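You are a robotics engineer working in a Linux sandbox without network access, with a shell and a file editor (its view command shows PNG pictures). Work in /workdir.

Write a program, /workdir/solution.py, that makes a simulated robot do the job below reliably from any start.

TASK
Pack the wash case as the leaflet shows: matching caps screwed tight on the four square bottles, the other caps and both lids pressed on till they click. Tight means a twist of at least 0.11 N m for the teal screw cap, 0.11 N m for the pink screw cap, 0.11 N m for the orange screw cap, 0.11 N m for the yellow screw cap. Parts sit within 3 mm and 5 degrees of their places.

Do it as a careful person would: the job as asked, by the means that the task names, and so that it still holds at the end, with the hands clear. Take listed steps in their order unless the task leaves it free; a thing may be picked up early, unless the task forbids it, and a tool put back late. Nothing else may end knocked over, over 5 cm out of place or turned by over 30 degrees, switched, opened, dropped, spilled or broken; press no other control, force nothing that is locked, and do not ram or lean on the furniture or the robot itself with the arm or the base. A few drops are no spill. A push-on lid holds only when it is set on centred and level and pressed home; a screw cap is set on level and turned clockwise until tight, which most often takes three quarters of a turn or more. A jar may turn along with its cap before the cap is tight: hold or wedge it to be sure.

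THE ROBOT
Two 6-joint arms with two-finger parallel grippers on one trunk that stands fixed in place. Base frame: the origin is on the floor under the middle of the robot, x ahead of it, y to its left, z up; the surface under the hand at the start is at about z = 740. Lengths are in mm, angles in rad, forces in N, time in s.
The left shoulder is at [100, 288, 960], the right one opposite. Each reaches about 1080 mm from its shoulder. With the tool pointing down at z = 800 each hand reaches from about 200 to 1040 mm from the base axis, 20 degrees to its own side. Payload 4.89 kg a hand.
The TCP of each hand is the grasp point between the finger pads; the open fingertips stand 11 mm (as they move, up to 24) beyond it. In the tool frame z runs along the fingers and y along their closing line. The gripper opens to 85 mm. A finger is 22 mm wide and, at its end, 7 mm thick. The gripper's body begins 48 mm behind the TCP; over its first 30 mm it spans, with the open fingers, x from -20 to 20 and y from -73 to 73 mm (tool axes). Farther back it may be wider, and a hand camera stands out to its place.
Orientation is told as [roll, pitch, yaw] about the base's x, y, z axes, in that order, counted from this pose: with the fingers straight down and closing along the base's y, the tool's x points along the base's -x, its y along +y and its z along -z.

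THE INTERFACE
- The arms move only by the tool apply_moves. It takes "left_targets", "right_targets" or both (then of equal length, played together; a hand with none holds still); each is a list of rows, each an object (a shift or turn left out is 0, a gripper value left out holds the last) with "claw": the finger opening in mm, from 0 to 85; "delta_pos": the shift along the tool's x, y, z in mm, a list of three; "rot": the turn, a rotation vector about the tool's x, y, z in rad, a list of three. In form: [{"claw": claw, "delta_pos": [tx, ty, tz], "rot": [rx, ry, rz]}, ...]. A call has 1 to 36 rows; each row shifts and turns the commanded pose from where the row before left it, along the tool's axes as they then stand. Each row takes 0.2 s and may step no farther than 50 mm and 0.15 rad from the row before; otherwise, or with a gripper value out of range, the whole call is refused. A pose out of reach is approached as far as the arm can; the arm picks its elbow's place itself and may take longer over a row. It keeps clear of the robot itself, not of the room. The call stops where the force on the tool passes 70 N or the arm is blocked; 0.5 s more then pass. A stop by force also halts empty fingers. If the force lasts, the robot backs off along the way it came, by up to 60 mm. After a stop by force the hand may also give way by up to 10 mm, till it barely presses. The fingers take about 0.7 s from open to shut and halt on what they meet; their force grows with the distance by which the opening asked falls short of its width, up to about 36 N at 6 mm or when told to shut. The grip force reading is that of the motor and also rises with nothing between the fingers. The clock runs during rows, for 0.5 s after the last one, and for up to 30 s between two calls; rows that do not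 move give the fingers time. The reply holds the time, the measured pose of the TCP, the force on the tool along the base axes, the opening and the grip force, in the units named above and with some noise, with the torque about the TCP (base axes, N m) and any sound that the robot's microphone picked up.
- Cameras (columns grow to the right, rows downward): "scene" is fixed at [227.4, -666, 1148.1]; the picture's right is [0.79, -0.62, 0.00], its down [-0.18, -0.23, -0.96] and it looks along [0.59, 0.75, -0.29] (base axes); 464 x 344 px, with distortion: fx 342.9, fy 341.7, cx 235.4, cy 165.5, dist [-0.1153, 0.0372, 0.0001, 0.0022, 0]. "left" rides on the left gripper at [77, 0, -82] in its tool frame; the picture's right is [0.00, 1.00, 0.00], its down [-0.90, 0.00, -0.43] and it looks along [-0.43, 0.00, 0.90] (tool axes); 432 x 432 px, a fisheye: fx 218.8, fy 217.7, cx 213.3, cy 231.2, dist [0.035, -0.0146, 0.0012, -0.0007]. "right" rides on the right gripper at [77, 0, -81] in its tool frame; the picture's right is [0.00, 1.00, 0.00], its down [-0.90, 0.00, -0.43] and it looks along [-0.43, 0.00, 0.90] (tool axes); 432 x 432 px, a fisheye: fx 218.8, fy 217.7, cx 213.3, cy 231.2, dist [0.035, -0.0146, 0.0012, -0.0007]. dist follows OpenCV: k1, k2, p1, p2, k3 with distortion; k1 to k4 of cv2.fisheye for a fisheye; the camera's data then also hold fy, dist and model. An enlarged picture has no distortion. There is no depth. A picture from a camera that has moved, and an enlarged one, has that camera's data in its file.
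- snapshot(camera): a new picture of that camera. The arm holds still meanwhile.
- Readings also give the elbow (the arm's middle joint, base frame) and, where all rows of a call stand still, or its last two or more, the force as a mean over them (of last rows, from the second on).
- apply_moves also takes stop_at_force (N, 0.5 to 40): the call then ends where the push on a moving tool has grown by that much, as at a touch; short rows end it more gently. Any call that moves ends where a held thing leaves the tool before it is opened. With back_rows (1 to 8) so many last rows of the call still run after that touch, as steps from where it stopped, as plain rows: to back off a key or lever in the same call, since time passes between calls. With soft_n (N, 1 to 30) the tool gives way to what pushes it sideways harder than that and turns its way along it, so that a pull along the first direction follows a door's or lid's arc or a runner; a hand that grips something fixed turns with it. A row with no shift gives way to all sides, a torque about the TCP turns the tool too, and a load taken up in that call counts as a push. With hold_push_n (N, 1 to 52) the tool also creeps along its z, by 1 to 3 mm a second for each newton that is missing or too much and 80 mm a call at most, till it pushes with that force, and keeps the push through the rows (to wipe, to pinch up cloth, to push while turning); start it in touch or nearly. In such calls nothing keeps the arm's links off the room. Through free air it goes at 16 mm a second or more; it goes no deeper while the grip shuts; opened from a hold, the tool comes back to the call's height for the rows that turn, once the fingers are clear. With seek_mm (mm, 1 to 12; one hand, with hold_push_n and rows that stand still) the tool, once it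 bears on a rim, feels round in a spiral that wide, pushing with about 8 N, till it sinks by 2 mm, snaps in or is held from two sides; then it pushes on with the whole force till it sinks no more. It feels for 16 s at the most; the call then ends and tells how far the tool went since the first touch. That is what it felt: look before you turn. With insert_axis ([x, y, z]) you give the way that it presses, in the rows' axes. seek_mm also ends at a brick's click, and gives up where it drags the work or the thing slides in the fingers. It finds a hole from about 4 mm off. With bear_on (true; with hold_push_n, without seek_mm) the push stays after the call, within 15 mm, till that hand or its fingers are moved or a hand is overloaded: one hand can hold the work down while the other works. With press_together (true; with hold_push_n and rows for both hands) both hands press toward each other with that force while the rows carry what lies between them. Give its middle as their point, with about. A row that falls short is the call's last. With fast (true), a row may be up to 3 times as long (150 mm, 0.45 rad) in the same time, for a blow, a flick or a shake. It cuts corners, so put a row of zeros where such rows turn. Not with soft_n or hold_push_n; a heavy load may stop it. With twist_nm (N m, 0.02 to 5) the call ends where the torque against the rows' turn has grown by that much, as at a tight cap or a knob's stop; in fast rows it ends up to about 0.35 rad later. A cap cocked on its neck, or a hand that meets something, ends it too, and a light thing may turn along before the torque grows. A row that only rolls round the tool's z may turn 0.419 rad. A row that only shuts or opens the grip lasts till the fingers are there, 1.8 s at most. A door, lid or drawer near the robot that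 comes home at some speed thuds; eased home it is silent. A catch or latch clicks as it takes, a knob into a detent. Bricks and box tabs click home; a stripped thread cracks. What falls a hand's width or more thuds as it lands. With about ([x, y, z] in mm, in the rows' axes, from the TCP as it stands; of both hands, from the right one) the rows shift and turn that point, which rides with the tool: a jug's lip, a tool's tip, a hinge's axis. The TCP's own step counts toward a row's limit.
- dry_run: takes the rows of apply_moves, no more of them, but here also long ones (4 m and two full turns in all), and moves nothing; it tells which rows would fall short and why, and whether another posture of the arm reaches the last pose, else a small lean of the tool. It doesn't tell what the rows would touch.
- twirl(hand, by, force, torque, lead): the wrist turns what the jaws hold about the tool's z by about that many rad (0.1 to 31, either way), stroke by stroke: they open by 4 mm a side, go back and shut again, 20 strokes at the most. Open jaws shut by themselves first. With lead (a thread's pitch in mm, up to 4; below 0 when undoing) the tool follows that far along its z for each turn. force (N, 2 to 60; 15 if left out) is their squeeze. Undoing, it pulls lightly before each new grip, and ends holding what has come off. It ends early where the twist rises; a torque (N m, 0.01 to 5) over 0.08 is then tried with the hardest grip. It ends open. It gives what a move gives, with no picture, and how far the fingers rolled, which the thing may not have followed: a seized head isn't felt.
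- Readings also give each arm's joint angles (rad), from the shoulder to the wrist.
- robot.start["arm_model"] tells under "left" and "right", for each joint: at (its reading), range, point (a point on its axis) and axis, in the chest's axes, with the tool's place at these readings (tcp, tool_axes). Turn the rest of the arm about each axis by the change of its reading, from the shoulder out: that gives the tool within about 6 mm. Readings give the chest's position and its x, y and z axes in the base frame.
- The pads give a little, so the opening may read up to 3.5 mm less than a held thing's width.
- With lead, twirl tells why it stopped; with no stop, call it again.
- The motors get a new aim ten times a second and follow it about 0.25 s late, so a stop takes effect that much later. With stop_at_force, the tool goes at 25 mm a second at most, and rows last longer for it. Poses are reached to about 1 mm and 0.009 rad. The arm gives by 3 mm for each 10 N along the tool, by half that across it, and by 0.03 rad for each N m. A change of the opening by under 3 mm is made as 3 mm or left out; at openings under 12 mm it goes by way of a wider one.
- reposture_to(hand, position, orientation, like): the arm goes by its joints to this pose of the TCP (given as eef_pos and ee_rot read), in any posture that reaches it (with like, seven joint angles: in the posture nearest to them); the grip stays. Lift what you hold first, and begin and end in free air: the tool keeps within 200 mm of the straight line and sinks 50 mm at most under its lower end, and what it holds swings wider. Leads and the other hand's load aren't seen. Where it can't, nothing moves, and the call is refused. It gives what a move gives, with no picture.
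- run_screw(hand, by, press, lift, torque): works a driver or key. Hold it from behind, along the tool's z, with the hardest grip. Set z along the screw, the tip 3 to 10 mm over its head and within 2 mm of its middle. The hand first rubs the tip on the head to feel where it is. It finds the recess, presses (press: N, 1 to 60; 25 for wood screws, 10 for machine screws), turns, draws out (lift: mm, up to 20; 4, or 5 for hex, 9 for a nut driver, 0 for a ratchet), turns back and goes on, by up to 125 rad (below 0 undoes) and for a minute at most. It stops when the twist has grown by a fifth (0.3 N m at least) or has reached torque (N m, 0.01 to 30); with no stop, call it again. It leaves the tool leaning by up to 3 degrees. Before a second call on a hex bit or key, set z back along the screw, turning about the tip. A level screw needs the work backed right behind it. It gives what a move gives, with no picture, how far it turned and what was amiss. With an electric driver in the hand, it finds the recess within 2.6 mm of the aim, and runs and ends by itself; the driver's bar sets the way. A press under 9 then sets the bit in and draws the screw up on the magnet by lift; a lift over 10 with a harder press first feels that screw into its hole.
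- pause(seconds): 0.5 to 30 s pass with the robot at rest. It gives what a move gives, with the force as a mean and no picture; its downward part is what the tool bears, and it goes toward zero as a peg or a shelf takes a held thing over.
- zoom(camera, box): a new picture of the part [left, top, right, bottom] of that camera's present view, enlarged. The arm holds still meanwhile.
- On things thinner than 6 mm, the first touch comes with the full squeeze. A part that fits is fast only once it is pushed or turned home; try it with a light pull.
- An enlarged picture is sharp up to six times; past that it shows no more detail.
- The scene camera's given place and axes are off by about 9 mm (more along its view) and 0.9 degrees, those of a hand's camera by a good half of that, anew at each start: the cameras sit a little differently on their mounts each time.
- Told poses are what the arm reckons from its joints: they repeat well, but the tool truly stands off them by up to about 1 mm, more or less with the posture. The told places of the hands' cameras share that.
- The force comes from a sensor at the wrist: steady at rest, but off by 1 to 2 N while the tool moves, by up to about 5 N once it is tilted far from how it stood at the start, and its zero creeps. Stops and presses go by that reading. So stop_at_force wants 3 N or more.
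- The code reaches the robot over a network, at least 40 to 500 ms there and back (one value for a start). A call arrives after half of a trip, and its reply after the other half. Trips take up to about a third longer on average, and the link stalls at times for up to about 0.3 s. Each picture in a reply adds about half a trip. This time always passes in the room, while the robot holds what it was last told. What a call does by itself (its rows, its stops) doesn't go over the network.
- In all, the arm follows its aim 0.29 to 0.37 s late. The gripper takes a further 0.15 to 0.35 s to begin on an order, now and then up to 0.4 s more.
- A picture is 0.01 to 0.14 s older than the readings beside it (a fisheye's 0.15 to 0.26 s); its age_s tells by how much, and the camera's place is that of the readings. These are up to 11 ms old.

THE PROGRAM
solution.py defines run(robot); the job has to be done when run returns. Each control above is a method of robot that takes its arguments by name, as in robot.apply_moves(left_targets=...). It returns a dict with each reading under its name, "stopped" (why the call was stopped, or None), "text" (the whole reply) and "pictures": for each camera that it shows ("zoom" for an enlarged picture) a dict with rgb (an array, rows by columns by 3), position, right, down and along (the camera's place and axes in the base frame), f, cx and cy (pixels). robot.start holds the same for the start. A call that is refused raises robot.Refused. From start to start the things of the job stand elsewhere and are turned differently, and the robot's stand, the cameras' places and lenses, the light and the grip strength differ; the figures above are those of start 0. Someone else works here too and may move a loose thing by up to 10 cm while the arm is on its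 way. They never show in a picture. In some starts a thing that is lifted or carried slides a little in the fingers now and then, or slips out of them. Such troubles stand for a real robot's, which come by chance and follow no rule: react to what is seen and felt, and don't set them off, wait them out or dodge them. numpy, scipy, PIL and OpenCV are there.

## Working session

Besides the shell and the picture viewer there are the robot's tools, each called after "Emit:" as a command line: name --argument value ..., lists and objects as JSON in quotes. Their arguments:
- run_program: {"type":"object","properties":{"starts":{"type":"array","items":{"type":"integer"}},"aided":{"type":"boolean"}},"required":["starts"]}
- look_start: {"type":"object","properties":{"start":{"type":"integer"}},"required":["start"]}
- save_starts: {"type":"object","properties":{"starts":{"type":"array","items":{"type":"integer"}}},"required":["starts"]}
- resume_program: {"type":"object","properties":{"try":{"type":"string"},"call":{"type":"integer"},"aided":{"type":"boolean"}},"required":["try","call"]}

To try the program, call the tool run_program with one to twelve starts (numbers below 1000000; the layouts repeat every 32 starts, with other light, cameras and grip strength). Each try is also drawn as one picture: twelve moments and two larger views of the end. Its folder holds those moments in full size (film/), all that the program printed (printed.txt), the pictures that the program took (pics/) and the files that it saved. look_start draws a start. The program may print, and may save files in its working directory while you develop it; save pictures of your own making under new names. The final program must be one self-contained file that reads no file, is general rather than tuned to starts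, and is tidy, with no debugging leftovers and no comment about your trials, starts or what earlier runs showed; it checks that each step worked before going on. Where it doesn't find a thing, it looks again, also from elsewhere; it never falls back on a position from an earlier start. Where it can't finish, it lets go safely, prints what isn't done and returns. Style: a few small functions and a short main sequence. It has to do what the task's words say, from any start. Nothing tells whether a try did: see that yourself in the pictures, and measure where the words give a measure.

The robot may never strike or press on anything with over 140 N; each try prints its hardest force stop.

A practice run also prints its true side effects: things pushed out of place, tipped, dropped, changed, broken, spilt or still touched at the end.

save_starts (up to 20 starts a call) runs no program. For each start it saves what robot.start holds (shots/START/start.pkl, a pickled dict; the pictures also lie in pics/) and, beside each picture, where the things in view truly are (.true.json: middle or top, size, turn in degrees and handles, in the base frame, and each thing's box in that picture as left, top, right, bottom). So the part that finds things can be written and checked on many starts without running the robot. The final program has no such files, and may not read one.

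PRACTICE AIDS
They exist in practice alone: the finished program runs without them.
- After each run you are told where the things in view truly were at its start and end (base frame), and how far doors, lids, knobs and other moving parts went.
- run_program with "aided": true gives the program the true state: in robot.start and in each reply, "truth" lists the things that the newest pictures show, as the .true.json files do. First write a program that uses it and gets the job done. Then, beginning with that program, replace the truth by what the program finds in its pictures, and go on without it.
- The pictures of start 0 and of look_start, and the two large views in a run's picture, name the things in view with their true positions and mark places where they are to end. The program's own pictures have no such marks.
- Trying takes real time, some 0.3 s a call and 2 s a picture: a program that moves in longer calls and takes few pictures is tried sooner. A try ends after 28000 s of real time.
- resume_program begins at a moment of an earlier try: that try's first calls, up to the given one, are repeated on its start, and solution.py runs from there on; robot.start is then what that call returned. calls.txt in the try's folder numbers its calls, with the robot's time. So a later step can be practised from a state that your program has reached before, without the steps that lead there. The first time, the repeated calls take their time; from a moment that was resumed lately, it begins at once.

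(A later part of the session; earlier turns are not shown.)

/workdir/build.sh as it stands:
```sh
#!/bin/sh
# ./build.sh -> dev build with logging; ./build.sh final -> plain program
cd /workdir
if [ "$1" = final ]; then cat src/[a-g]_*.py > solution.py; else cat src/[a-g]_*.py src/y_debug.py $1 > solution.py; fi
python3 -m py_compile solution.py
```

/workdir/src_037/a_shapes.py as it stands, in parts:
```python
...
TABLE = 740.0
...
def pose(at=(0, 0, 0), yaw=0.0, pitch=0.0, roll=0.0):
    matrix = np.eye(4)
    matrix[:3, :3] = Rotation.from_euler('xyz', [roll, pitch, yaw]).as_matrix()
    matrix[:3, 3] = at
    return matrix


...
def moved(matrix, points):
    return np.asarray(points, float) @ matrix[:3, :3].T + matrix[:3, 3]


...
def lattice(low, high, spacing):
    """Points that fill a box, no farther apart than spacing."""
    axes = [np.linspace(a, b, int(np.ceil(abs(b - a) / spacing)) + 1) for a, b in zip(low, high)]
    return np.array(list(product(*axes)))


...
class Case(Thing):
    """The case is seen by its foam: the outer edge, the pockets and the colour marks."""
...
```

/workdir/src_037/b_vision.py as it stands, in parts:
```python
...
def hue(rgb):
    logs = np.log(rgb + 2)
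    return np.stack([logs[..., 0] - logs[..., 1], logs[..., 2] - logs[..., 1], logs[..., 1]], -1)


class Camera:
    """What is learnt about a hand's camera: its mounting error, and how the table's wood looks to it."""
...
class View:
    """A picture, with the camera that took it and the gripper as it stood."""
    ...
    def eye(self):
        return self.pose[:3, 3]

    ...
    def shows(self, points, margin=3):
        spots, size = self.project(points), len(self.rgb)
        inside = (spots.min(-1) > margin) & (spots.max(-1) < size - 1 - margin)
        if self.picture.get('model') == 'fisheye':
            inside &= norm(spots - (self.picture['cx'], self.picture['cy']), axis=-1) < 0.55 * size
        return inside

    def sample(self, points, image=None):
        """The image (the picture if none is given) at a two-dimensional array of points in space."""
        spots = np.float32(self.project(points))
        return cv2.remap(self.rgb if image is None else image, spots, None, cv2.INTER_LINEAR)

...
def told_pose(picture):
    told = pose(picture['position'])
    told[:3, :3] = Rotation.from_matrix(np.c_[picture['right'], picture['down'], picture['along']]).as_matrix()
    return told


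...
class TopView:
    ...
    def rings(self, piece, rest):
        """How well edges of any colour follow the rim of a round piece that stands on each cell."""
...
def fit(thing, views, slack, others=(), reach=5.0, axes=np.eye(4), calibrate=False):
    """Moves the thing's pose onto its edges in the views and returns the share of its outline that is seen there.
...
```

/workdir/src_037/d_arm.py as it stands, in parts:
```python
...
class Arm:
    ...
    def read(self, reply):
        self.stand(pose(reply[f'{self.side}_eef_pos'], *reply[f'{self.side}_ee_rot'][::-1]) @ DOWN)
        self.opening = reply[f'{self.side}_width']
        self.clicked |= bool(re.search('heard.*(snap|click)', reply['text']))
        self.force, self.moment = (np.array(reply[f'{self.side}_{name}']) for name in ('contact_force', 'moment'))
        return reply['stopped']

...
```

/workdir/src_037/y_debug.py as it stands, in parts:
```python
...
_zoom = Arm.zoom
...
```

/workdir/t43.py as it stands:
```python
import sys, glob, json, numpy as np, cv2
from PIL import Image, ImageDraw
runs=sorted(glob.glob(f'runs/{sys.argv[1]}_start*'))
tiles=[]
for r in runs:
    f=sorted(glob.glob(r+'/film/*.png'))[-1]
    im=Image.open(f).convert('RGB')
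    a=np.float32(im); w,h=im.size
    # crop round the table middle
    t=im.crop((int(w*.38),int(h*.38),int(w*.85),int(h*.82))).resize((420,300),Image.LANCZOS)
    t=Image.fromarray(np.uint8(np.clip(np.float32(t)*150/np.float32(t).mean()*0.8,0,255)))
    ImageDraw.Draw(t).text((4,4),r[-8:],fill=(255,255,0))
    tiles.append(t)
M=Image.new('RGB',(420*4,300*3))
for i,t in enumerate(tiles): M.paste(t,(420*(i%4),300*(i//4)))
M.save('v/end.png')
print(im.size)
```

```bash
cd /workdir
python3 - <<'E'
import re
s=open('/workdir/t44.py').read()
D='''228 674 -65 -24 606 -2 156 659 -26 -25 713 -50 63 765 -74 63 571 -55 623 -78 670 -99 707 -116 748 -135 -24
229 716 21 -95 753 105 84 748 47 -7 744 -11 83 739 -69 -97 693 120 688 65 683 14 681 -28 675 -74 -95
230 622 -5 92 595 -93 179 593 -35 179 592 23 -91 590 81 -1 658 -102 655 -47 653 5 652 48 652 93 92
231 656 2 -80 670 93 97 680 36 7 690 -22 7 700 -79 97 607 93 618 37 627 -14 633 -55 642 -100 100
232 792 88 -97 833 171 -99 825 113 -9 818 55 -99 811 -2 -99 773 189 765 133 759 81 755 40 748 -5 83
233 519 -26 126 546 -114 124 512 -67 -56 477 -21 124 443 26 34 602 -87 570 -42 539 0 513 35 487 71 -54
234 668 17 -93 702 102 -4 699 44 -95 697 -14 85 694 -72 -5 639 116 638 60 636 7 633 -34 632 -79 -93
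235 546 9 173 629 -31 81 571 -25 81 513 -18 -99 456 -11 171 647 28 591 35 540 41 498 46 453 51 -7
236 614 -43 71 557 -116 -22 576 -61 -112 595 -6 158 615 49 68 612 -147 630 -93 649 -44 661 -4 677 37 71
237 715 105 -90 745 191 -1 745 133 179 745 75 -2 745 17 178 683 203 684 146 684 95 683 52 683 7 90'''
exec(re.sub(r"D='''.*?'''", lambda m:"D='''"+D+"'''", s, flags=re.S))
E
python3 t43.py 037; python3 -c "
from PIL import Image
im=Image.open('/workdir/v/end.png'); im.resize((1260,675)).save('/workdir/v/end.png')"; ./build.sh
```

```text
228 worst offset 2.1 mm turns [ 0. -1. -3. -3.  0.]
229 worst offset 1.5 mm turns [-1. -2. -2. -2.  0.]
230 worst offset 1.4 mm turns [-3. -3. -3. -3.  0.]
231 worst offset 1.1 mm turns [-3. -3. -3. -3.  0.]
232 worst offset 1.1 mm turns [-2. -2. -2. -2.  0.]
233 worst offset 1.3 mm turns [-2. -2. -2. -2.  0.]
234 worst offset 2.2 mm turns [-1. -2. -2. -2.  0.]
235 worst offset 1.7 mm turns [-2. -2. -2. -2.  0.]
236 worst offset 1.7 mm turns [-3. -3. -3. -3.  0.]
237 worst offset 1.4 mm turns [-1. -1. -2. -2.  0.]
(640, 400)
```

View /workdir/v/end.png

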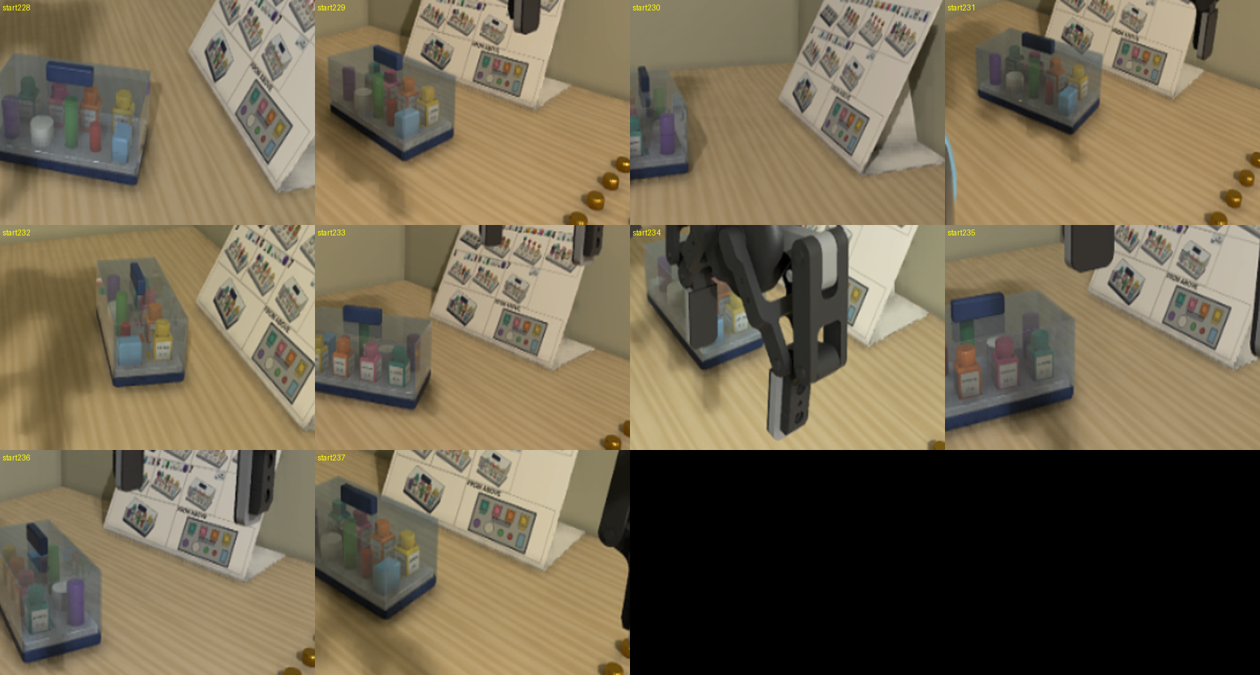

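Emit:
run_program --starts '[228]' --aided false

```text
start 228: the program ran to its end; ended at 1310 s after 560 calls; force stops 0; side effects: none; picture: runs/038_start228/film.png
truly, at the start (base frame, mm): wash case middle [677.0, -67.0, 754.0], turned -16.0 degrees; shampoo bottle middle [599.0, 73.0, 776.0], turned 153.0 degrees; conditioner bottle middle [790.0, 338.0, 776.0], turned -42.0 degrees; shower gel bottle middle [686.0, 68.0, 776.0], turned 83.0 degrees; lotion bottle middle [652.0, 180.0, 776.0], turned 125.0 degrees; spray bottle middle [879.0, 254.0, 777.0], turned 132.0 degrees; cream pot middle [665.0, 350.0, 762.0], turned -57.0 degrees; travel toothbrush middle [857.0, 323.0, 785.0], turned -104.0 degrees; lip balm middle [770.0, 437.0, 771.0], turned 157.0 degrees; soap case middle [819.0, 201.0, 769.0], turned 140.0 degrees; teal screw cap middle [738.0, 251.0, 749.0], turned -166.0 degrees; pink screw cap middle [834.0, -199.0, 749.0], turned 173.0 degrees; orange screw cap middle [903.0, -23.0, 749.0], turned 61.0 degrees; yellow screw cap middle [817.0, 121.0, 749.0], turned -175.0 degrees; purple spray cap middle [888.0, 56.0, 753.0], turned -148.0 degrees; white pot lid middle [732.0, 148.0, 747.0], turned -150.0 degrees
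truly, at the end (base frame, mm): wash case middle [677.0, -67.0, 754.0], turned -16.0 degrees; shampoo bottle middle [601.0, -14.0, 782.0], turned 162.0 degrees; conditioner bottle middle [657.0, -30.0, 782.0], turned -18.0 degrees; shower gel bottle middle [713.0, -46.0, 782.0], turned 72.0 degrees; lotion bottle middle [769.0, -62.0, 782.0], turned 72.0 degrees; spray bottle middle [574.0, -72.0, 783.0], turned 161.0 degrees; cream pot middle [627.0, -85.0, 768.0], turned -102.0 degrees; travel toothbrush middle [678.0, -101.0, 791.0], turned -165.0 degrees; lip balm middle [717.0, -112.0, 777.0], turned 66.0 degrees; soap case middle [761.0, -125.0, 775.0], turned -16.0 degrees; teal screw cap middle [601.0, -14.0, 815.0], turned 162.0 degrees; pink screw cap middle [657.0, -30.0, 815.0], turned -100.0 degrees; orange screw cap middle [713.0, -46.0, 815.0], turned -105.0 degrees; yellow screw cap middle [769.0, -62.0, 815.0], turned 92.0 degrees; purple spray cap middle [574.0, -72.0, 813.0], turned 62.0 degrees; white pot lid middle [627.0, -85.0, 790.0], turned -120.0 degrees
orange screw cap: it is not where it was seen
The wash case is packed.
```

```bash
cd /workdir; ./build.sh final; cat > t45.py <<'E'
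# tracks the case through the zoom pictures of a final-build try: t45.py run x y yaw [dev log with the same start]
import sys, glob, json, pickle
from PIL import Image
exec(''.join(open(f).read() for f in sorted(glob.glob('src/[a-g]_*.py'))))
run_, x, y, a = sys.argv[1], *map(float, sys.argv[2:5])
def load(f):
    p = json.load(open(f[:-3] + 'json')); p['rgb'] = np.array(Image.open(f).convert('RGB')); return p
cam = Camera()
ws = [View(load(f), cam, told_pose(load(f)) @ pose((0, 0, -500)), 85) for f in sorted(glob.glob(f'runs/{run_}/pics/*_left.png'))[1:7]]
ground = lattice((450, -300, TABLE), (880, 520, TABLE), 10)[None]
cam.wood = np.median(np.vstack([hue(v.sample(ground))[v.shows(ground, 60)] for v in ws]), 0)
case = Case(); case.pose = pose((x, y, TABLE), np.radians(a)); last = None
for f in sorted(glob.glob(f'runs/{run_}/pics/*_zoom.png')):
    p = load(f); v = View(p, cam, told_pose(p) @ pose((0, 0, -500)), 85)
    if v.shows(moved(case.pose, case.rings[0])).mean() < 0.7 or v.eye[2] < 900: continue
    before = case.pose; q = fit(case, [v], (8, 8, 0.1, .001, .001, 0.1), (), 10)
    if q < 0.3: case.pose = before; continue
    print(f.split('/')[-1][:3], 'q%.1f' % q, '%.0f %.0f %.1f' % (*case.pose[:2, 3], np.degrees(np.arctan2(case.pose[1, 0], case.pose[0, 0]))), end=' | ')
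E
OMP_NUM_THREADS=1 python3 t45.py 037_start228 677 -67 -16; echo; grep twirl runs/037_start228/calls.txt | tr '\n' ';'; echo; grep -E "screw" runs/038_start228/log.txt | grep -E "Mz" | cut -c1-230 | head -14
```

```text
032 q0.9 678 -63 -15.4 | 035 q1.0 672 -67 -15.4 | 037 q0.9 679 -70 -15.2 | 053 q0.4 677 -63 -15.3 | 058 q0.4 678 -69 -15.0 | 084 q0.4 673 -69 -15.4 | 108 q0.5 672 -69 -15.7 | 132 q0.7 672 -69 -15.6 | 157 q0.4 674 -66 -14.8 | 182 q0.5 673 -68 -15.4 | 261 q0.7 671 -70 -19.0 | 295 q0.8 669 -66 -24.3 | 324 q0.7 671 -61 -24.1 | 347 q0.4 670 -67 -24.2 | 369 q0.3 674 -69 -24.2 | 391 q0.6 672 -61 -24.4 | 413 q0.5 675 -62 -24.3 | 453 q0.4 668 -66 -24.2 | 486 q0.3 670 -67 -24.2 | 530 q0.4 669 -66 -24.4 | 
156 358.4 s twirl;185 468.8 s twirl;232 637.5 s twirl;260 743.9 s twirl;
 297    _run_code>screw t=351.7 l [600.3 -14.8 835.3] w 38.8 F [ 0.2  0.1 -0.3] Mz 0.02 | fingers rolled: 12.497 strokes: 7 stopped: the twist at the wrist rose to the torque asked for
 300    screw>claw t=354.8 l [600.3 -14.8 835.4] w 25.8 F [ 0.2 -0.3  0. ] Mz 0.03 | 
 303    _run_code>screw t=357.5 l [600.6 -14.5 835.4] w 25.8 F [0.2 0.1 0.5] Mz 0.02 | stopped in row 10 (left hand): the torque grew by the amount asked; the commanded pose is now the measured one
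 304    _run_code>screw t=358.9 l [600.6 -14.5 835.4] w 25.8 F [-0.1 -0.2  0.2] Mz 0.01 | 
 306    _run_code>screw t=360.3 l [600.6 -14.4 835.3] w 25.8 F [ 0.4 -0.1  0.3] Mz 0.11 | 
 308    _run_code>screw t=361.7 l [600.7 -14.3 835.3] w 25.8 F [0.3 0.6 0.2] Mz 0.21 | 
 411    _run_code>screw t=465.7 r [656.4 -30.  835.9] w 38.4 F [ 0.9 -0.4 -0.8] Mz 0.02 | fingers rolled: 12.339 strokes: 7 stopped: the twist at the wrist rose to the torque asked for
 414    screw>claw t=468.8 r [656.5 -30.  835. ] w 25.5 F [ 0.9 -1.   0.1] Mz 0.02 | 
 418    _run_code>screw t=471.4 r [656.6 -30.  835. ] w 25.5 F [ 0.8 -1.   0.2] Mz 0.05 | stopped in row 10 (right hand): the torque grew by the amount asked; the commanded pose is now the measured one
 419    _run_code>screw t=472.9 r [656.6 -30.  835. ] w 25.5 F [ 0.9 -1.   0. ] Mz 0.05 | 
 421    _run_code>screw t=474.3 r [656.6 -30.  835. ] w 25.5 F [ 1.  -1.2  0.1] Mz 0.25 | 
 628    _run_code>screw t=697.9 l [712.3 -45.6 835.3] w 38.4 F [-0.2  0.2  0. ] Mz 0.03 | fingers rolled: 12.514 strokes: 7 stopped: the twist at the wrist rose to the torque asked for
 631    screw>claw t=700.7 l [712.3 -45.6 835.3] w 25.5 F [-0.2 -0.1 -0.1] Mz 0.04 | 
 634    _run_code>screw t=703.3 l [712.2 -45.5 835.3] w 25.5 F [-0.5  0.5 -0.2] Mz 0.07 | stopped in row 10 (left hand): the torque grew by the amount asked; the commanded pose is now the measured one
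```

```bash
cd /workdir; python3 - <<'E'
import glob,collections
def steps(r):
    L=[l.split() for l in open(r+'/calls.txt')]
    out=[]
    for i,l in enumerate(L):
        if l[-1]=='twirl':
            j=i+1
            while j<len(L) and L[j][-1]=='apply_moves': j+=1
            out.append((j-i-6, round(float(l[1])-float(L[i-1][1]))))
    return out
c=collections.Counter()
for r in sorted(glob.glob('runs/03[237]_start*')):
    s=steps(r)
    for n,_ in s: c[n]+=1
    if r[-3:] in ('228','216','226','229','210') or any(n>4 for n,_ in s): print(r[5:],s)
print(sorted(c.items()))
E
grep -hE "Mz" runs/024_start1*/log.txt | grep -E "_run_code>screw" | grep -v -E "rolled|stopped" | sed -E 's/.*Mz ([-0-9.]+).*/\1/' | sort -n | uniq -c | tail -22 | tr '\n' ' ' | tr -s ' '
```

```text
032_start210 [(1, 62), (3, 62), (3, 62), (1, 53)]
032_start214 [(3, 62), (3, 62), (19, 52), (3, 62)]
032_start216 [(3, 64), (3, 64), (2, 53), (3, 62)]
033_start220 [(2, 62), (4, 62), (3, 62), (8, 52)]
033_start226 [(2, 62), (3, 62), (3, 62), (2, 52)]
037_start228 [(3, 62), (2, 62), (3, 61), (3, 62)]
037_start229 [(3, 63), (4, 62), (2, 62), (1, 62)]
[(1, 29), (2, 32), (3, 58), (4, 3), (8, 1), (19, 1)]
 1 0.06 1 0.07 3 0.08 3 0.09 2 0.1 4 0.11 8 0.12 15 0.13 29 0.14 15 0.15 6 0.16 6 0.17 4 0.18 12 0.19 7 0.2 3 0.21 2 0.22 3 0.23 1 0.24 1 0.25 2 0.26 1 0.3 
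```

```bash
cd /workdir; md5sum solution.py
```

```text
9c33ba8097449471ac2e572cbf608624  solution.py
```

Emit:
run_program --starts '[254,255,256,257,258,259,280,281,282,283]' --aided false

```text
start 254: the program ran to its end; ended at 1264 s after 561 calls; force stops 0; side effects: none; picture: runs/039_start254/film.png
truly, at the start (base frame, mm): wash case middle [765.0, 40.0, 754.0], turned -90.0 degrees; shampoo bottle middle [566.0, 140.0, 776.0], turned -7.0 degrees; conditioner bottle middle [481.0, 401.0, 776.0], turned -133.0 degrees; shower gel bottle middle [685.0, 203.0, 776.0], turned 5.0 degrees; lotion bottle middle [1004.0, 415.0, 776.0], turned -18.0 degrees; spray bottle middle [931.0, 284.0, 777.0], turned -106.0 degrees; cream pot middle [684.0, 492.0, 762.0], turned -54.0 degrees; travel toothbrush middle [802.0, 361.0, 785.0], turned -69.0 degrees; lip balm middle [627.0, 299.0, 771.0], turned 23.0 degrees; soap case middle [912.0, 7.0, 769.0], turned -156.0 degrees; teal screw cap middle [973.0, 356.0, 749.0], turned 26.0 degrees; pink screw cap middle [607.0, 19.0, 749.0], turned 128.0 degrees; orange screw cap middle [916.0, -123.0, 749.0], turned 89.0 degrees; yellow screw cap middle [754.0, 290.0, 749.0], turned 76.0 degrees; purple spray cap middle [922.0, 78.0, 753.0], turned -136.0 degrees; white pot lid middle [643.0, 121.0, 747.0], turned -4.0 degrees
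truly, at the end (base frame, mm): wash case middle [763.0, 40.0, 754.0], turned -90.0 degrees; shampoo bottle middle [793.0, 127.0, 782.0], turned -1.0 degrees; conditioner bottle middle [793.0, 69.0, 782.0], turned 88.0 degrees; shower gel bottle middle [793.0, 11.0, 782.0], turned -92.0 degrees; lotion bottle middle [793.0, -47.0, 782.0], turned -92.0 degrees; spray bottle middle [732.0, 138.0, 783.0], turned -140.0 degrees; cream pot middle [731.0, 82.0, 768.0], turned 156.0 degrees; travel toothbrush middle [732.0, 30.0, 791.0], turned -84.0 degrees; lip balm middle [732.0, -12.0, 777.0], turned 83.0 degrees; soap case middle [732.0, -57.0, 775.0], turned -90.0 degrees; teal screw cap middle [793.0, 127.0, 815.0], turned 85.0 degrees; pink screw cap middle [793.0, 69.0, 815.0], turned 96.0 degrees; orange screw cap middle [793.0, 11.0, 815.0], turned -30.0 degrees; yellow screw cap middle [793.0, -47.0, 815.0], turned 43.0 degrees; purple spray cap middle [732.0, 138.0, 813.0], turned -1.0 degrees; white pot lid middle [731.0, 82.0, 790.0], turned -50.0 degrees
The wash case is packed.

start 255: the program ran to its end; ended at 1080 s after 495 calls; force stops 0; side effects: none; picture: runs/039_start255/film.png
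truly, at the start (base frame, mm): wash case middle [593.0, 36.0, 754.0], turned -88.0 degrees; shampoo bottle middle [423.0, 96.0, 776.0], turned 76.0 degrees; conditioner bottle middle [550.0, 411.0, 776.0], turned 140.0 degrees; shower gel bottle middle [534.0, 240.0, 776.0], turned -162.0 degrees; lotion bottle middle [493.0, 520.0, 776.0], turned -101.0 degrees; spray bottle middle [454.0, 186.0, 777.0], turned -46.0 degrees; cream pot middle [610.0, 259.0, 762.0], turned -44.0 degrees; travel toothbrush middle [684.0, 364.0, 785.0], turned -122.0 degrees; lip balm middle [718.0, 198.0, 771.0], turned -70.0 degrees; soap case middle [675.0, 438.0, 769.0], turned -56.0 degrees; teal screw cap middle [825.0, 368.0, 749.0], turned -116.0 degrees; pink screw cap middle [738.0, 277.0, 749.0], turned -39.0 degrees; orange screw cap middle [468.0, -68.0, 749.0], turned 6.0 degrees; yellow screw cap middle [581.0, 344.0, 749.0], turned 165.0 degrees; purple spray cap middle [752.0, -216.0, 753.0], turned -103.0 degrees; white pot lid middle [764.0, 97.0, 747.0], turned -136.0 degrees
truly, at the end (base frame, mm): wash case middle [594.0, 36.0, 754.0], turned -88.0 degrees; shampoo bottle middle [620.0, 124.0, 782.0], turned 90.0 degrees; conditioner bottle middle [622.0, 66.0, 782.0], turned 0.0 degrees; shower gel bottle middle [625.0, 8.0, 782.0], turned 90.0 degrees; lotion bottle middle [627.0, -50.0, 782.0], turned -90.0 degrees; spray bottle middle [558.0, 133.0, 783.0], turned -74.0 degrees; cream pot middle [561.0, 76.0, 768.0], turned 2.0 degrees; travel toothbrush middle [562.0, 24.0, 791.0], turned -119.0 degrees; lip balm middle [563.0, -18.0, 777.0], turned 7.0 degrees; soap case middle [566.0, -62.0, 775.0], turned -87.0 degrees; teal screw cap middle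 [620.0, 124.0, 815.0], turned -160.0 degrees; pink screw cap middle [622.0, 66.0, 815.0], turned -130.0 degrees; orange screw cap middle [625.0, 8.0, 815.0], turned -6.0 degrees; yellow screw cap middle [627.0, -50.0, 815.0], turned 104.0 degrees; purple spray cap middle [558.0, 133.0, 813.0], turned 154.0 degrees; white pot lid middle [561.0, 76.0, 790.0], turned -178.0 degrees
The wash case is packed.

start 256: the program ran to its end; ended at 1933 s after 717 calls; force stops 0; side effects: none; picture: runs/039_start256/film.png
truly, at the start (base frame, mm): wash case middle [770.0, 41.0, 754.0], turned -85.0 degrees; shampoo bottle middle [747.0, 236.0, 776.0], turned -94.0 degrees; conditioner bottle middle [858.0, 436.0, 776.0], turned -79.0 degrees; shower gel bottle middle [653.0, 83.0, 776.0], turned 69.0 degrees; lotion bottle middle [679.0, 336.0, 776.0], turned 0.0 degrees; spray bottle middle [802.0, 504.0, 777.0], turned -87.0 degrees; cream pot middle [874.0, 305.0, 762.0], turned -91.0 degrees; travel toothbrush middle [920.0, 358.0, 785.0], turned -109.0 degrees; lip balm middle [891.0, 84.0, 771.0], turned -154.0 degrees; soap case middle [772.0, 409.0, 769.0], turned -7.0 degrees; teal screw cap middle [890.0, 144.0, 749.0], turned 14.0 degrees; pink screw cap middle [544.0, 100.0, 749.0], turned -57.0 degrees; orange screw cap middle [946.0, 286.0, 749.0], turned 130.0 degrees; yellow screw cap middle [1016.0, 310.0, 749.0], turned -65.0 degrees; purple spray cap middle [891.0, 12.0, 753.0], turned 125.0 degrees; white pot lid middle [935.0, -100.0, 747.0], turned 39.0 degrees
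truly, at the end (base frame, mm): wash case middle [769.0, 42.0, 754.0], turned -85.0 degrees; shampoo bottle middle [791.0, 132.0, 782.0], turned -177.0 degrees; conditioner bottle middle [797.0, 74.0, 782.0], turned -177.0 degrees; shower gel bottle middle [802.0, 16.0, 782.0], turned 2.0 degrees; lotion bottle middle [807.0, -42.0, 782.0], turned -88.0 degrees; spray bottle middle [728.0, 138.0, 783.0], turned 128.0 degrees; cream pot middle [734.0, 81.0, 768.0], turned -132.0 degrees; travel toothbrush middle [738.0, 30.0, 791.0], turned -118.0 degrees; lip balm middle [742.0, -12.0, 777.0], turned 120.0 degrees; soap case middle [746.0, -57.0, 775.0], turned -85.0 degrees; teal screw cap middle [791.0, 132.0, 815.0], turned 3.0 degrees; pink screw cap middle [797.0, 74.0, 815.0], turned -99.0 degrees; orange screw cap middle [802.0, 16.0, 815.0], turned 106.0 degrees; yellow screw cap middle [807.0, -42.0, 815.0], turned 108.0 degrees; purple spray cap middle [728.0, 138.0, 813.0], turned -66.0 degrees; white pot lid middle [734.0, 81.0, 790.0], turned 142.0 degrees
shampoo bottle: the part slipped out of the fingers
white pot lid: the part slipped out of the fingers
white pot lid: it is not where it was seen
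white pot lid: it is not where it was seen
The wash case is packed.

start 257: the program ran to its end; ended at 1375 s after 571 calls; force stops 0; side effects: none; picture: runs/039_start257/film.png
truly, at the start (base frame, mm): wash case middle [672.0, 83.0, 754.0], turned -173.0 degrees; shampoo bottle middle [667.0, 391.0, 776.0], turned -8.0 degrees; conditioner bottle middle [801.0, 368.0, 776.0], turned 2.0 degrees; shower gel bottle middle [670.0, 317.0, 776.0], turned 145.0 degrees; lotion bottle middle [881.0, 153.0, 776.0], turned 0.0 degrees; spray bottle middle [646.0, 227.0, 777.0], turned 35.0 degrees; cream pot middle [915.0, -14.0, 762.0], turned 58.0 degrees; travel toothbrush middle [924.0, 240.0, 785.0], turned -122.0 degrees; lip balm middle [781.0, 274.0, 771.0], turned 139.0 degrees; soap case middle [999.0, 354.0, 769.0], turned -138.0 degrees; teal screw cap middle [730.0, -148.0, 749.0], turned -14.0 degrees; pink screw cap middle [685.0, -68.0, 749.0], turned -146.0 degrees; orange screw cap middle [844.0, -89.0, 749.0], turned 177.0 degrees; yellow screw cap middle [810.0, -170.0, 749.0], turned -175.0 degrees; purple spray cap middle [910.0, -99.0, 753.0], turned 54.0 degrees; white pot lid middle [919.0, 84.0, 747.0], turned 41.0 degrees
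truly, at the end (base frame, mm): wash case middle [672.0, 82.0, 754.0], turned -173.0 degrees; shampoo bottle middle [762.0, 64.0, 782.0], turned 5.0 degrees; conditioner bottle middle [704.0, 56.0, 782.0], turned 5.0 degrees; shower gel bottle middle [647.0, 49.0, 782.0], turned -175.0 degrees; lotion bottle middle [589.0, 42.0, 782.0], turned 5.0 degrees; spray bottle middle [766.0, 127.0, 783.0], turned 86.0 degrees; cream pot middle [710.0, 120.0, 768.0], turned -26.0 degrees; travel toothbrush middle [657.0, 112.0, 791.0], turned 180.0 degrees; lip balm middle [615.0, 108.0, 777.0], turned 117.0 degrees; soap case middle [571.0, 102.0, 775.0], turned -173.0 degrees; teal screw cap middle [762.0, 64.0, 815.0], turned -8.0 degrees; pink screw cap middle [704.0, 56.0, 815.0], turned -103.0 degrees; orange screw cap middle [647.0, 49.0, 815.0], turned -175.0 degrees; yellow screw cap middle [589.0, 42.0, 815.0], turned -156.0 degrees; purple spray cap middle [766.0, 127.0, 813.0], turned -164.0 degrees; white pot lid middle [710.0, 120.0, 790.0], turned -9.0 degrees
pink screw cap: it is not where it was seen
The wash case is packed.

start 258: the program ran to its end; ended at 1429 s after 626 calls; force stops 0; side effects: none; picture: runs/039_start258/film.png
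truly, at the start (base frame, mm): wash case middle [765.0, -12.0, 754.0], turned -90.0 degrees; shampoo bottle middle [707.0, 303.0, 776.0], turned 96.0 degrees; conditioner bottle middle [580.0, 125.0, 776.0], turned -44.0 degrees; shower gel bottle middle [673.0, 194.0, 776.0], turned -138.0 degrees; lotion bottle middle [538.0, 276.0, 776.0], turned 7.0 degrees; spray bottle middle [886.0, 239.0, 777.0], turned -123.0 degrees; cream pot middle [809.0, 278.0, 762.0], turned -166.0 degrees; travel toothbrush middle [1008.0, 229.0, 785.0], turned -98.0 degrees; lip balm middle [610.0, 410.0, 771.0], turned -50.0 degrees; soap case middle [618.0, -81.0, 769.0], turned 49.0 degrees; teal screw cap middle [842.0, 171.0, 749.0], turned 114.0 degrees; pink screw cap middle [877.0, 340.0, 749.0], turned -5.0 degrees; orange screw cap middle [790.0, 154.0, 749.0], turned 94.0 degrees; yellow screw cap middle [1086.0, 254.0, 749.0], turned -110.0 degrees; purple spray cap middle [892.0, 89.0, 753.0], turned -5.0 degrees; white pot lid middle [932.0, -72.0, 747.0], turned -43.0 degrees
truly, at the end (base frame, mm): wash case middle [764.0, -8.0, 754.0], turned -94.0 degrees; shampoo bottle middle [800.0, 77.0, 782.0], turned 85.0 degrees; conditioner bottle middle [796.0, 19.0, 782.0], turned -95.0 degrees; shower gel bottle middle [792.0, -39.0, 782.0], turned -96.0 degrees; lotion bottle middle [788.0, -97.0, 782.0], turned 83.0 degrees; spray bottle middle [739.0, 92.0, 783.0], turned -173.0 degrees; cream pot middle [735.0, 36.0, 768.0], turned -127.0 degrees; travel toothbrush middle [731.0, -16.0, 791.0], turned 108.0 degrees; lip balm middle [729.0, -57.0, 777.0], turned -125.0 degrees; soap case middle [726.0, -103.0, 775.0], turned 86.0 degrees; teal screw cap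 middle [800.0, 77.0, 815.0], turned 22.0 degrees; pink screw cap middle [796.0, 19.0, 815.0], turned -70.0 degrees; orange screw cap middle [792.0, -39.0, 815.0], turned 103.0 degrees; yellow screw cap middle [788.0, -97.0, 815.0], turned 34.0 degrees; purple spray cap middle [739.0, 92.0, 813.0], turned -54.0 degrees; white pot lid middle [735.0, 36.0, 790.0], turned 103.0 degrees
green tube cap: the part slipped out of the fingers
The wash case is packed.

start 259: the program ran to its end; ended at 1304 s after 538 calls; force stops 0; side effects: none; picture: runs/039_start259/film.png
truly, at the start (base frame, mm): wash case middle [597.0, -9.0, 754.0], turned -149.0 degrees; shampoo bottle middle [627.0, 187.0, 776.0], turned -125.0 degrees; conditioner bottle middle [824.0, 99.0, 776.0], turned 26.0 degrees; shower gel bottle middle [797.0, 34.0, 776.0], turned -29.0 degrees; lotion bottle middle [695.0, 319.0, 776.0], turned 67.0 degrees; spray bottle middle [559.0, 292.0, 777.0], turned -40.0 degrees; cream pot middle [613.0, 417.0, 762.0], turned -28.0 degrees; travel toothbrush middle [894.0, 280.0, 785.0], turned -75.0 degrees; lip balm middle [881.0, 152.0, 771.0], turned 117.0 degrees; soap case middle [793.0, -94.0, 769.0], turned -151.0 degrees; teal screw cap middle [756.0, 233.0, 749.0], turned 114.0 degrees; pink screw cap middle [754.0, 457.0, 749.0], turned -171.0 degrees; orange screw cap middle [719.0, -179.0, 749.0], turned 140.0 degrees; yellow screw cap middle [834.0, 171.0, 749.0], turned -175.0 degrees; purple spray cap middle [890.0, 95.0, 753.0], turned -156.0 degrees; white pot lid middle [888.0, -65.0, 747.0], turned 140.0 degrees
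truly, at the end (base frame, mm): wash case middle [597.0, -10.0, 754.0], turned -149.0 degrees; shampoo bottle middle [687.0, 9.0, 782.0], turned -152.0 degrees; conditioner bottle middle [637.0, -21.0, 782.0], turned 28.0 degrees; shower gel bottle middle [587.0, -50.0, 782.0], turned 28.0 degrees; lotion bottle middle [537.0, -80.0, 782.0], turned 118.0 degrees; spray bottle middle [666.0, 68.0, 783.0], turned -143.0 degrees; cream pot middle [617.0, 40.0, 768.0], turned 91.0 degrees; travel toothbrush middle [573.0, 13.0, 791.0], turned -122.0 degrees; lip balm middle [536.0, -9.0, 777.0], turned 132.0 degrees; soap case middle [497.0, -31.0, 775.0], turned 30.0 degrees; teal screw cap middle [687.0, 9.0, 815.0], turned 112.0 degrees; pink screw cap middle [637.0, -21.0, 815.0], turned -81.0 degrees; orange screw cap middle [587.0, -50.0, 815.0], turned -123.0 degrees; yellow screw cap middle [537.0, -80.0, 815.0], turned -160.0 degrees; purple spray cap middle [666.0, 68.0, 813.0], turned -136.0 degrees; white pot lid middle [617.0, 40.0, 790.0], turned -171.0 degrees
The wash case is packed.

start 280: the program ran to its end; ended at 1159 s after 539 calls; force stops 0; side effects: none; picture: runs/039_start280/film.png
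truly, at the start (base frame, mm): wash case middle [654.0, 3.0, 754.0], turned -91.0 degrees; shampoo bottle middle [562.0, 292.0, 776.0], turned 11.0 degrees; conditioner bottle middle [907.0, 325.0, 776.0], turned -152.0 degrees; shower gel bottle middle [471.0, 117.0, 776.0], turned -73.0 degrees; lotion bottle middle [927.0, 255.0, 776.0], turned 133.0 degrees; spray bottle middle [635.0, 328.0, 777.0], turned -2.0 degrees; cream pot middle [657.0, 454.0, 762.0], turned -61.0 degrees; travel toothbrush middle [765.0, 351.0, 785.0], turned -120.0 degrees; lip balm middle [851.0, 341.0, 771.0], turned 109.0 degrees; soap case middle [634.0, 180.0, 769.0], turned 164.0 degrees; teal screw cap middle [820.0, 217.0, 749.0], turned -157.0 degrees; pink screw cap middle [805.0, 91.0, 749.0], turned 177.0 degrees; orange screw cap middle [788.0, -7.0, 749.0], turned 129.0 degrees; yellow screw cap middle [540.0, -95.0, 749.0], turned -68.0 degrees; purple spray cap middle [845.0, -140.0, 753.0], turned -65.0 degrees; white pot lid middle [779.0, -94.0, 747.0], turned 136.0 degrees
truly, at the end (base frame, mm): wash case middle [653.0, 3.0, 754.0], turned -91.0 degrees; shampoo bottle middle [684.0, 90.0, 782.0], turned -3.0 degrees; conditioner bottle middle [684.0, 32.0, 782.0], turned 177.0 degrees; shower gel bottle middle [683.0, -26.0, 782.0], turned -3.0 degrees; lotion bottle middle [682.0, -84.0, 782.0], turned 87.0 degrees; spray bottle middle [623.0, 101.0, 783.0], turned -47.0 degrees; cream pot middle [622.0, 46.0, 768.0], turned 134.0 degrees; travel toothbrush middle [621.0, -7.0, 791.0], turned -135.0 degrees; lip balm middle [620.0, -48.0, 777.0], turned -11.0 degrees; soap case middle [621.0, -94.0, 775.0], turned 89.0 degrees; teal screw cap middle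 [684.0, 90.0, 815.0], turned 140.0 degrees; pink screw cap middle [684.0, 32.0, 815.0], turned 132.0 degrees; orange screw cap middle [683.0, -26.0, 815.0], turned 170.0 degrees; yellow screw cap middle [682.0, -84.0, 815.0], turned -100.0 degrees; purple spray cap middle [623.0, 101.0, 813.0], turned -136.0 degrees; white pot lid middle [622.0, 46.0, 790.0], turned 60.0 degrees
The wash case is packed.

start 281: the program ran to its end; ended at 1227 s after 553 calls; force stops 0; side effects: none; picture: runs/039_start281/film.png
truly, at the start (base frame, mm): wash case middle [765.0, -10.0, 754.0], turned -90.0 degrees; shampoo bottle middle [546.0, 121.0, 776.0], turned -117.0 degrees; conditioner bottle middle [845.0, 199.0, 776.0], turned -30.0 degrees; shower gel bottle middle [510.0, 226.0, 776.0], turned -129.0 degrees; lotion bottle middle [594.0, 390.0, 776.0], turned -29.0 degrees; spray bottle middle [932.0, 26.0, 777.0], turned 19.0 degrees; cream pot middle [1008.0, 340.0, 762.0], turned 17.0 degrees; travel toothbrush middle [851.0, 367.0, 785.0], turned -117.0 degrees; lip balm middle [666.0, 296.0, 771.0], turned -147.0 degrees; soap case middle [662.0, 207.0, 769.0], turned -133.0 degrees; teal screw cap middle [984.0, 221.0, 749.0], turned -65.0 degrees; pink screw cap middle [700.0, 397.0, 749.0], turned -147.0 degrees; orange screw cap middle [588.0, 4.0, 749.0], turned -135.0 degrees; yellow screw cap middle [806.0, 288.0, 749.0], turned -170.0 degrees; purple spray cap middle [895.0, -124.0, 753.0], turned 85.0 degrees; white pot lid middle [899.0, -59.0, 747.0], turned 0.0 degrees
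truly, at the end (base frame, mm): wash case middle [764.0, -10.0, 754.0], turned -91.0 degrees; shampoo bottle middle [795.0, 76.0, 782.0], turned -93.0 degrees; conditioner bottle middle [794.0, 18.0, 782.0], turned -93.0 degrees; shower gel bottle middle [793.0, -40.0, 782.0], turned 177.0 degrees; lotion bottle middle [793.0, -98.0, 782.0], turned 87.0 degrees; spray bottle middle [732.0, 88.0, 783.0], turned 94.0 degrees; cream pot middle [733.0, 32.0, 768.0], turned -60.0 degrees; travel toothbrush middle [732.0, -20.0, 791.0], turned -134.0 degrees; lip balm middle [732.0, -61.0, 777.0], turned 92.0 degrees; soap case middle [731.0, -106.0, 775.0], turned -91.0 degrees; teal screw cap middle [795.0, 76.0, 815.0], turned 82.0 degrees; pink screw cap middle [794.0, 18.0, 815.0], turned -178.0 degrees; orange screw cap middle [793.0, -40.0, 815.0], turned -108.0 degrees; yellow screw cap middle [793.0, -98.0, 815.0], turned 144.0 degrees; purple spray cap middle [733.0, 88.0, 813.0], turned -110.0 degrees; white pot lid middle [733.0, 32.0, 790.0], turned 119.0 degrees
The wash case is packed.

start 282: the program ran to its end; ended at 1124 s after 501 calls; force stops 0; side effects: none; picture: runs/039_start282/film.png
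truly, at the start (base frame, mm): wash case middle [582.0, -14.0, 754.0], turned 176.0 degrees; shampoo bottle middle [572.0, 327.0, 776.0], turned -160.0 degrees; conditioner bottle middle [813.0, 305.0, 776.0], turned 72.0 degrees; shower gel bottle middle [644.0, 364.0, 776.0], turned 169.0 degrees; lotion bottle middle [657.0, 114.0, 776.0], turned 123.0 degrees; spray bottle middle [771.0, 180.0, 777.0], turned -145.0 degrees; cream pot middle [451.0, 119.0, 762.0], turned -165.0 degrees; travel toothbrush middle [702.0, 260.0, 785.0], turned -108.0 degrees; lip balm middle [752.0, 425.0, 771.0], turned 170.0 degrees; soap case middle [584.0, 403.0, 769.0], turned 29.0 degrees; teal screw cap middle [729.0, 127.0, 749.0], turned 74.0 degrees; pink screw cap middle [751.0, 329.0, 749.0], turned 47.0 degrees; orange screw cap middle [639.0, 240.0, 749.0], turned -50.0 degrees; yellow screw cap middle [852.0, 392.0, 749.0], turned -15.0 degrees; purple spray cap middle [837.0, -44.0, 753.0], turned 90.0 degrees; white pot lid middle [790.0, 97.0, 747.0], turned -102.0 degrees
truly, at the end (base frame, mm): wash case middle [582.0, -14.0, 754.0], turned 176.0 degrees; shampoo bottle middle [666.0, -50.0, 782.0], turned 174.0 degrees; conditioner bottle middle [609.0, -46.0, 782.0], turned 84.0 degrees; shower gel bottle middle [551.0, -42.0, 782.0], turned 174.0 degrees; lotion bottle middle [493.0, -38.0, 782.0], turned 84.0 degrees; spray bottle middle [682.0, 11.0, 783.0], turned -82.0 degrees; cream pot middle [625.0, 14.0, 768.0], turned -79.0 degrees; travel toothbrush middle [574.0, 18.0, 791.0], turned 172.0 degrees; lip balm middle [532.0, 21.0, 777.0], turned 120.0 degrees; soap case middle [487.0, 24.0, 775.0], turned -4.0 degrees; teal screw cap middle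 [666.0, -50.0, 815.0], turned 22.0 degrees; pink screw cap middle [609.0, -46.0, 815.0], turned 15.0 degrees; orange screw cap middle [551.0, -42.0, 815.0], turned -145.0 degrees; yellow screw cap middle [493.0, -38.0, 815.0], turned -66.0 degrees; purple spray cap middle [682.0, 11.0, 813.0], turned 101.0 degrees; white pot lid middle [625.0, 14.0, 790.0], turned -60.0 degrees
The wash case is packed.

start 283: the program ran to its end; ended at 1581 s after 610 calls; force stops 0; side effects: none; picture: runs/039_start283/film.png
truly, at the start (base frame, mm): wash case middle [792.0, -7.0, 754.0], turned -89.0 degrees; shampoo bottle middle [615.0, 239.0, 776.0], turned 22.0 degrees; conditioner bottle middle [707.0, 223.0, 776.0], turned -40.0 degrees; shower gel bottle middle [629.0, 87.0, 776.0], turned 6.0 degrees; lotion bottle middle [873.0, 195.0, 776.0], turned 37.0 degrees; spray bottle middle [741.0, 409.0, 777.0], turned -45.0 degrees; cream pot middle [731.0, 309.0, 762.0], turned 129.0 degrees; travel toothbrush middle [834.0, 349.0, 785.0], turned -98.0 degrees; lip balm middle [797.0, 252.0, 771.0], turned 66.0 degrees; soap case middle [883.0, 451.0, 769.0], turned 87.0 degrees; teal screw cap middle [580.0, -97.0, 749.0], turned 6.0 degrees; pink screw cap middle [884.0, 285.0, 749.0], turned -27.0 degrees; orange screw cap middle [654.0, -8.0, 749.0], turned 128.0 degrees; yellow screw cap middle [936.0, 183.0, 749.0], turned -79.0 degrees; purple spray cap middle [926.0, -85.0, 753.0], turned -24.0 degrees; white pot lid middle [928.0, -3.0, 747.0], turned -173.0 degrees
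truly, at the end (base frame, mm): wash case middle [791.0, -7.0, 754.0], turned -89.0 degrees; shampoo bottle middle [819.0, 81.0, 782.0], turned -1.0 degrees; conditioner bottle middle [820.0, 23.0, 782.0], turned -91.0 degrees; shower gel bottle middle [821.0, -35.0, 782.0], turned 89.0 degrees; lotion bottle middle [822.0, -93.0, 782.0], turned -2.0 degrees; spray bottle middle [757.0, 92.0, 783.0], turned 105.0 degrees; cream pot middle [759.0, 35.0, 768.0], turned 94.0 degrees; travel toothbrush middle [759.0, -17.0, 791.0], turned -112.0 degrees; lip balm middle [759.0, -59.0, 777.0], turned 127.0 degrees; soap case middle [760.0, -104.0, 775.0], turned 90.0 degrees; teal screw cap middle [819.0, 81.0, 815.0], turned -21.0 degrees; pink screw cap middle [820.0, 23.0, 815.0], turned -24.0 degrees; orange screw cap middle [821.0, -35.0, 815.0], turned 142.0 degrees; yellow screw cap middle [822.0, -93.0, 815.0], turned 131.0 degrees; purple spray cap middle [757.0, 92.0, 813.0], turned 115.0 degrees; white pot lid middle [759.0, 35.0, 790.0], turned -172.0 degrees
white pot lid: it is not where it was seen
The wash case is packed.
```

```bash
cd /workdir
python3 - <<'E'
import re
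s=open('/workdir/t44.py').read()
D='''254 763 40 -90 793 127 -1 793 69 88 793 11 -92 793 -47 -92 732 138 731 82 732 30 732 -12 732 -57 -90
255 594 36 -88 620 124 90 622 66 0 625 8 90 627 -50 -90 558 133 561 76 562 24 563 -18 566 -62 -87
256 769 42 -85 791 132 -177 797 74 -177 802 16 2 807 -42 -88 728 138 734 81 738 30 742 -12 746 -57 -85
257 672 82 -173 762 64 5 704 56 5 647 49 -175 589 42 5 766 127 710 120 657 112 615 108 571 102 -173
258 764 -8 -94 800 77 85 796 19 -95 792 -39 -96 788 -97 83 739 92 735 36 731 -16 729 -57 726 -103 86
259 597 -10 -149 687 9 -152 637 -21 28 587 -50 28 537 -80 118 666 68 617 40 573 13 536 -9 497 -31 30
280 653 3 -91 684 90 -3 684 32 177 683 -26 -3 682 -84 87 623 101 622 46 621 -7 620 -48 621 -94 89
281 764 -10 -91 795 76 -93 794 18 -93 793 -40 177 793 -98 87 732 88 733 32 732 -20 732 -61 731 -106 -91
282 582 -14 176 666 -50 174 609 -46 84 551 -42 174 493 -38 84 682 11 625 14 574 18 532 21 487 24 -4
283 791 -7 -89 819 81 -1 820 23 -91 821 -35 89 822 -93 -2 757 92 759 35 759 -17 759 -59 760 -104 90'''
exec(re.sub(r"D='''.*?'''", lambda m:"D='''"+D+"'''", s, flags=re.S))
import glob, numpy as np
from PIL import Image, ImageDraw
runs=sorted(glob.glob('/workdir/runs/039_start*'))
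M=Image.new('RGB',(330*5,250*2+260*2))
for i,r in enumerate(runs):
    im=Image.open(sorted(glob.glob(r+'/film/*.png'))[-1]).convert('RGB'); w,h=im.size
    t=im.crop((int(w*.22),int(h*.35),int(w*.72),int(h*.9))).resize((330,250),Image.LANCZOS)
    t=Image.fromarray(np.uint8(np.clip(np.float32(t)*115/np.float32(t).mean(),0,255))); ImageDraw.Draw(t).text((3,3),r[-3:],fill=(255,255,0))
    M.paste(t,(330*(i%5),510*(i//5)))
    M.paste(Image.open(sorted(glob.glob(r+'/pics/*_zoom.png'))[-2]).convert('RGB').resize((260,260)),(330*(i%5)+35,510*(i//5)+250))
M.save('/workdir/v/a.png')
E
md5sum solution.py runs/039_start283/solution.py; grep -h -v packed runs/03[79]_start*/printed.txt | sort | uniq -c
```

```text
254 worst offset 1.0 mm turns [-1. -2. -2. -2.  0.]
255 worst offset 1.2 mm turns [-2. -2. -2. -2.  1.]
256 worst offset 1.3 mm turns [-2. -2. -3. -3.  0.]
257 worst offset 1.6 mm turns [-2. -2. -2. -2.  0.]
258 worst offset 0.8 mm turns [-1. -1. -2. -3.  0.]
259 worst offset 1.6 mm turns [-3. -3. -3. -3. -1.]
280 worst offset 1.8 mm turns [-2. -2. -2. -2.  0.]
281 worst offset 1.8 mm turns [-2. -2. -2. -2.  0.]
282 worst offset 1.5 mm turns [-2. -2. -2. -2.  0.]
283 worst offset 1.6 mm turns [-2. -2. -2. -3. -1.]
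9c33ba8097449471ac2e572cbf608624  solution.py
9c33ba8097449471ac2e572cbf608624  runs/039_start283/solution.py
      1 cream pot: it is not where it was seen
      1 green tube cap: the part slipped out of the fingers
      1 pink screw cap: it is not where it was seen
      2 shampoo bottle: the left camera could not be calibrated
      1 shampoo bottle: the part slipped out of the fingers
      3 white pot lid: it is not where it was seen
      1 white pot lid: the part slipped out of the fingers
      1 yellow screw cap: it is not where it was seen
```

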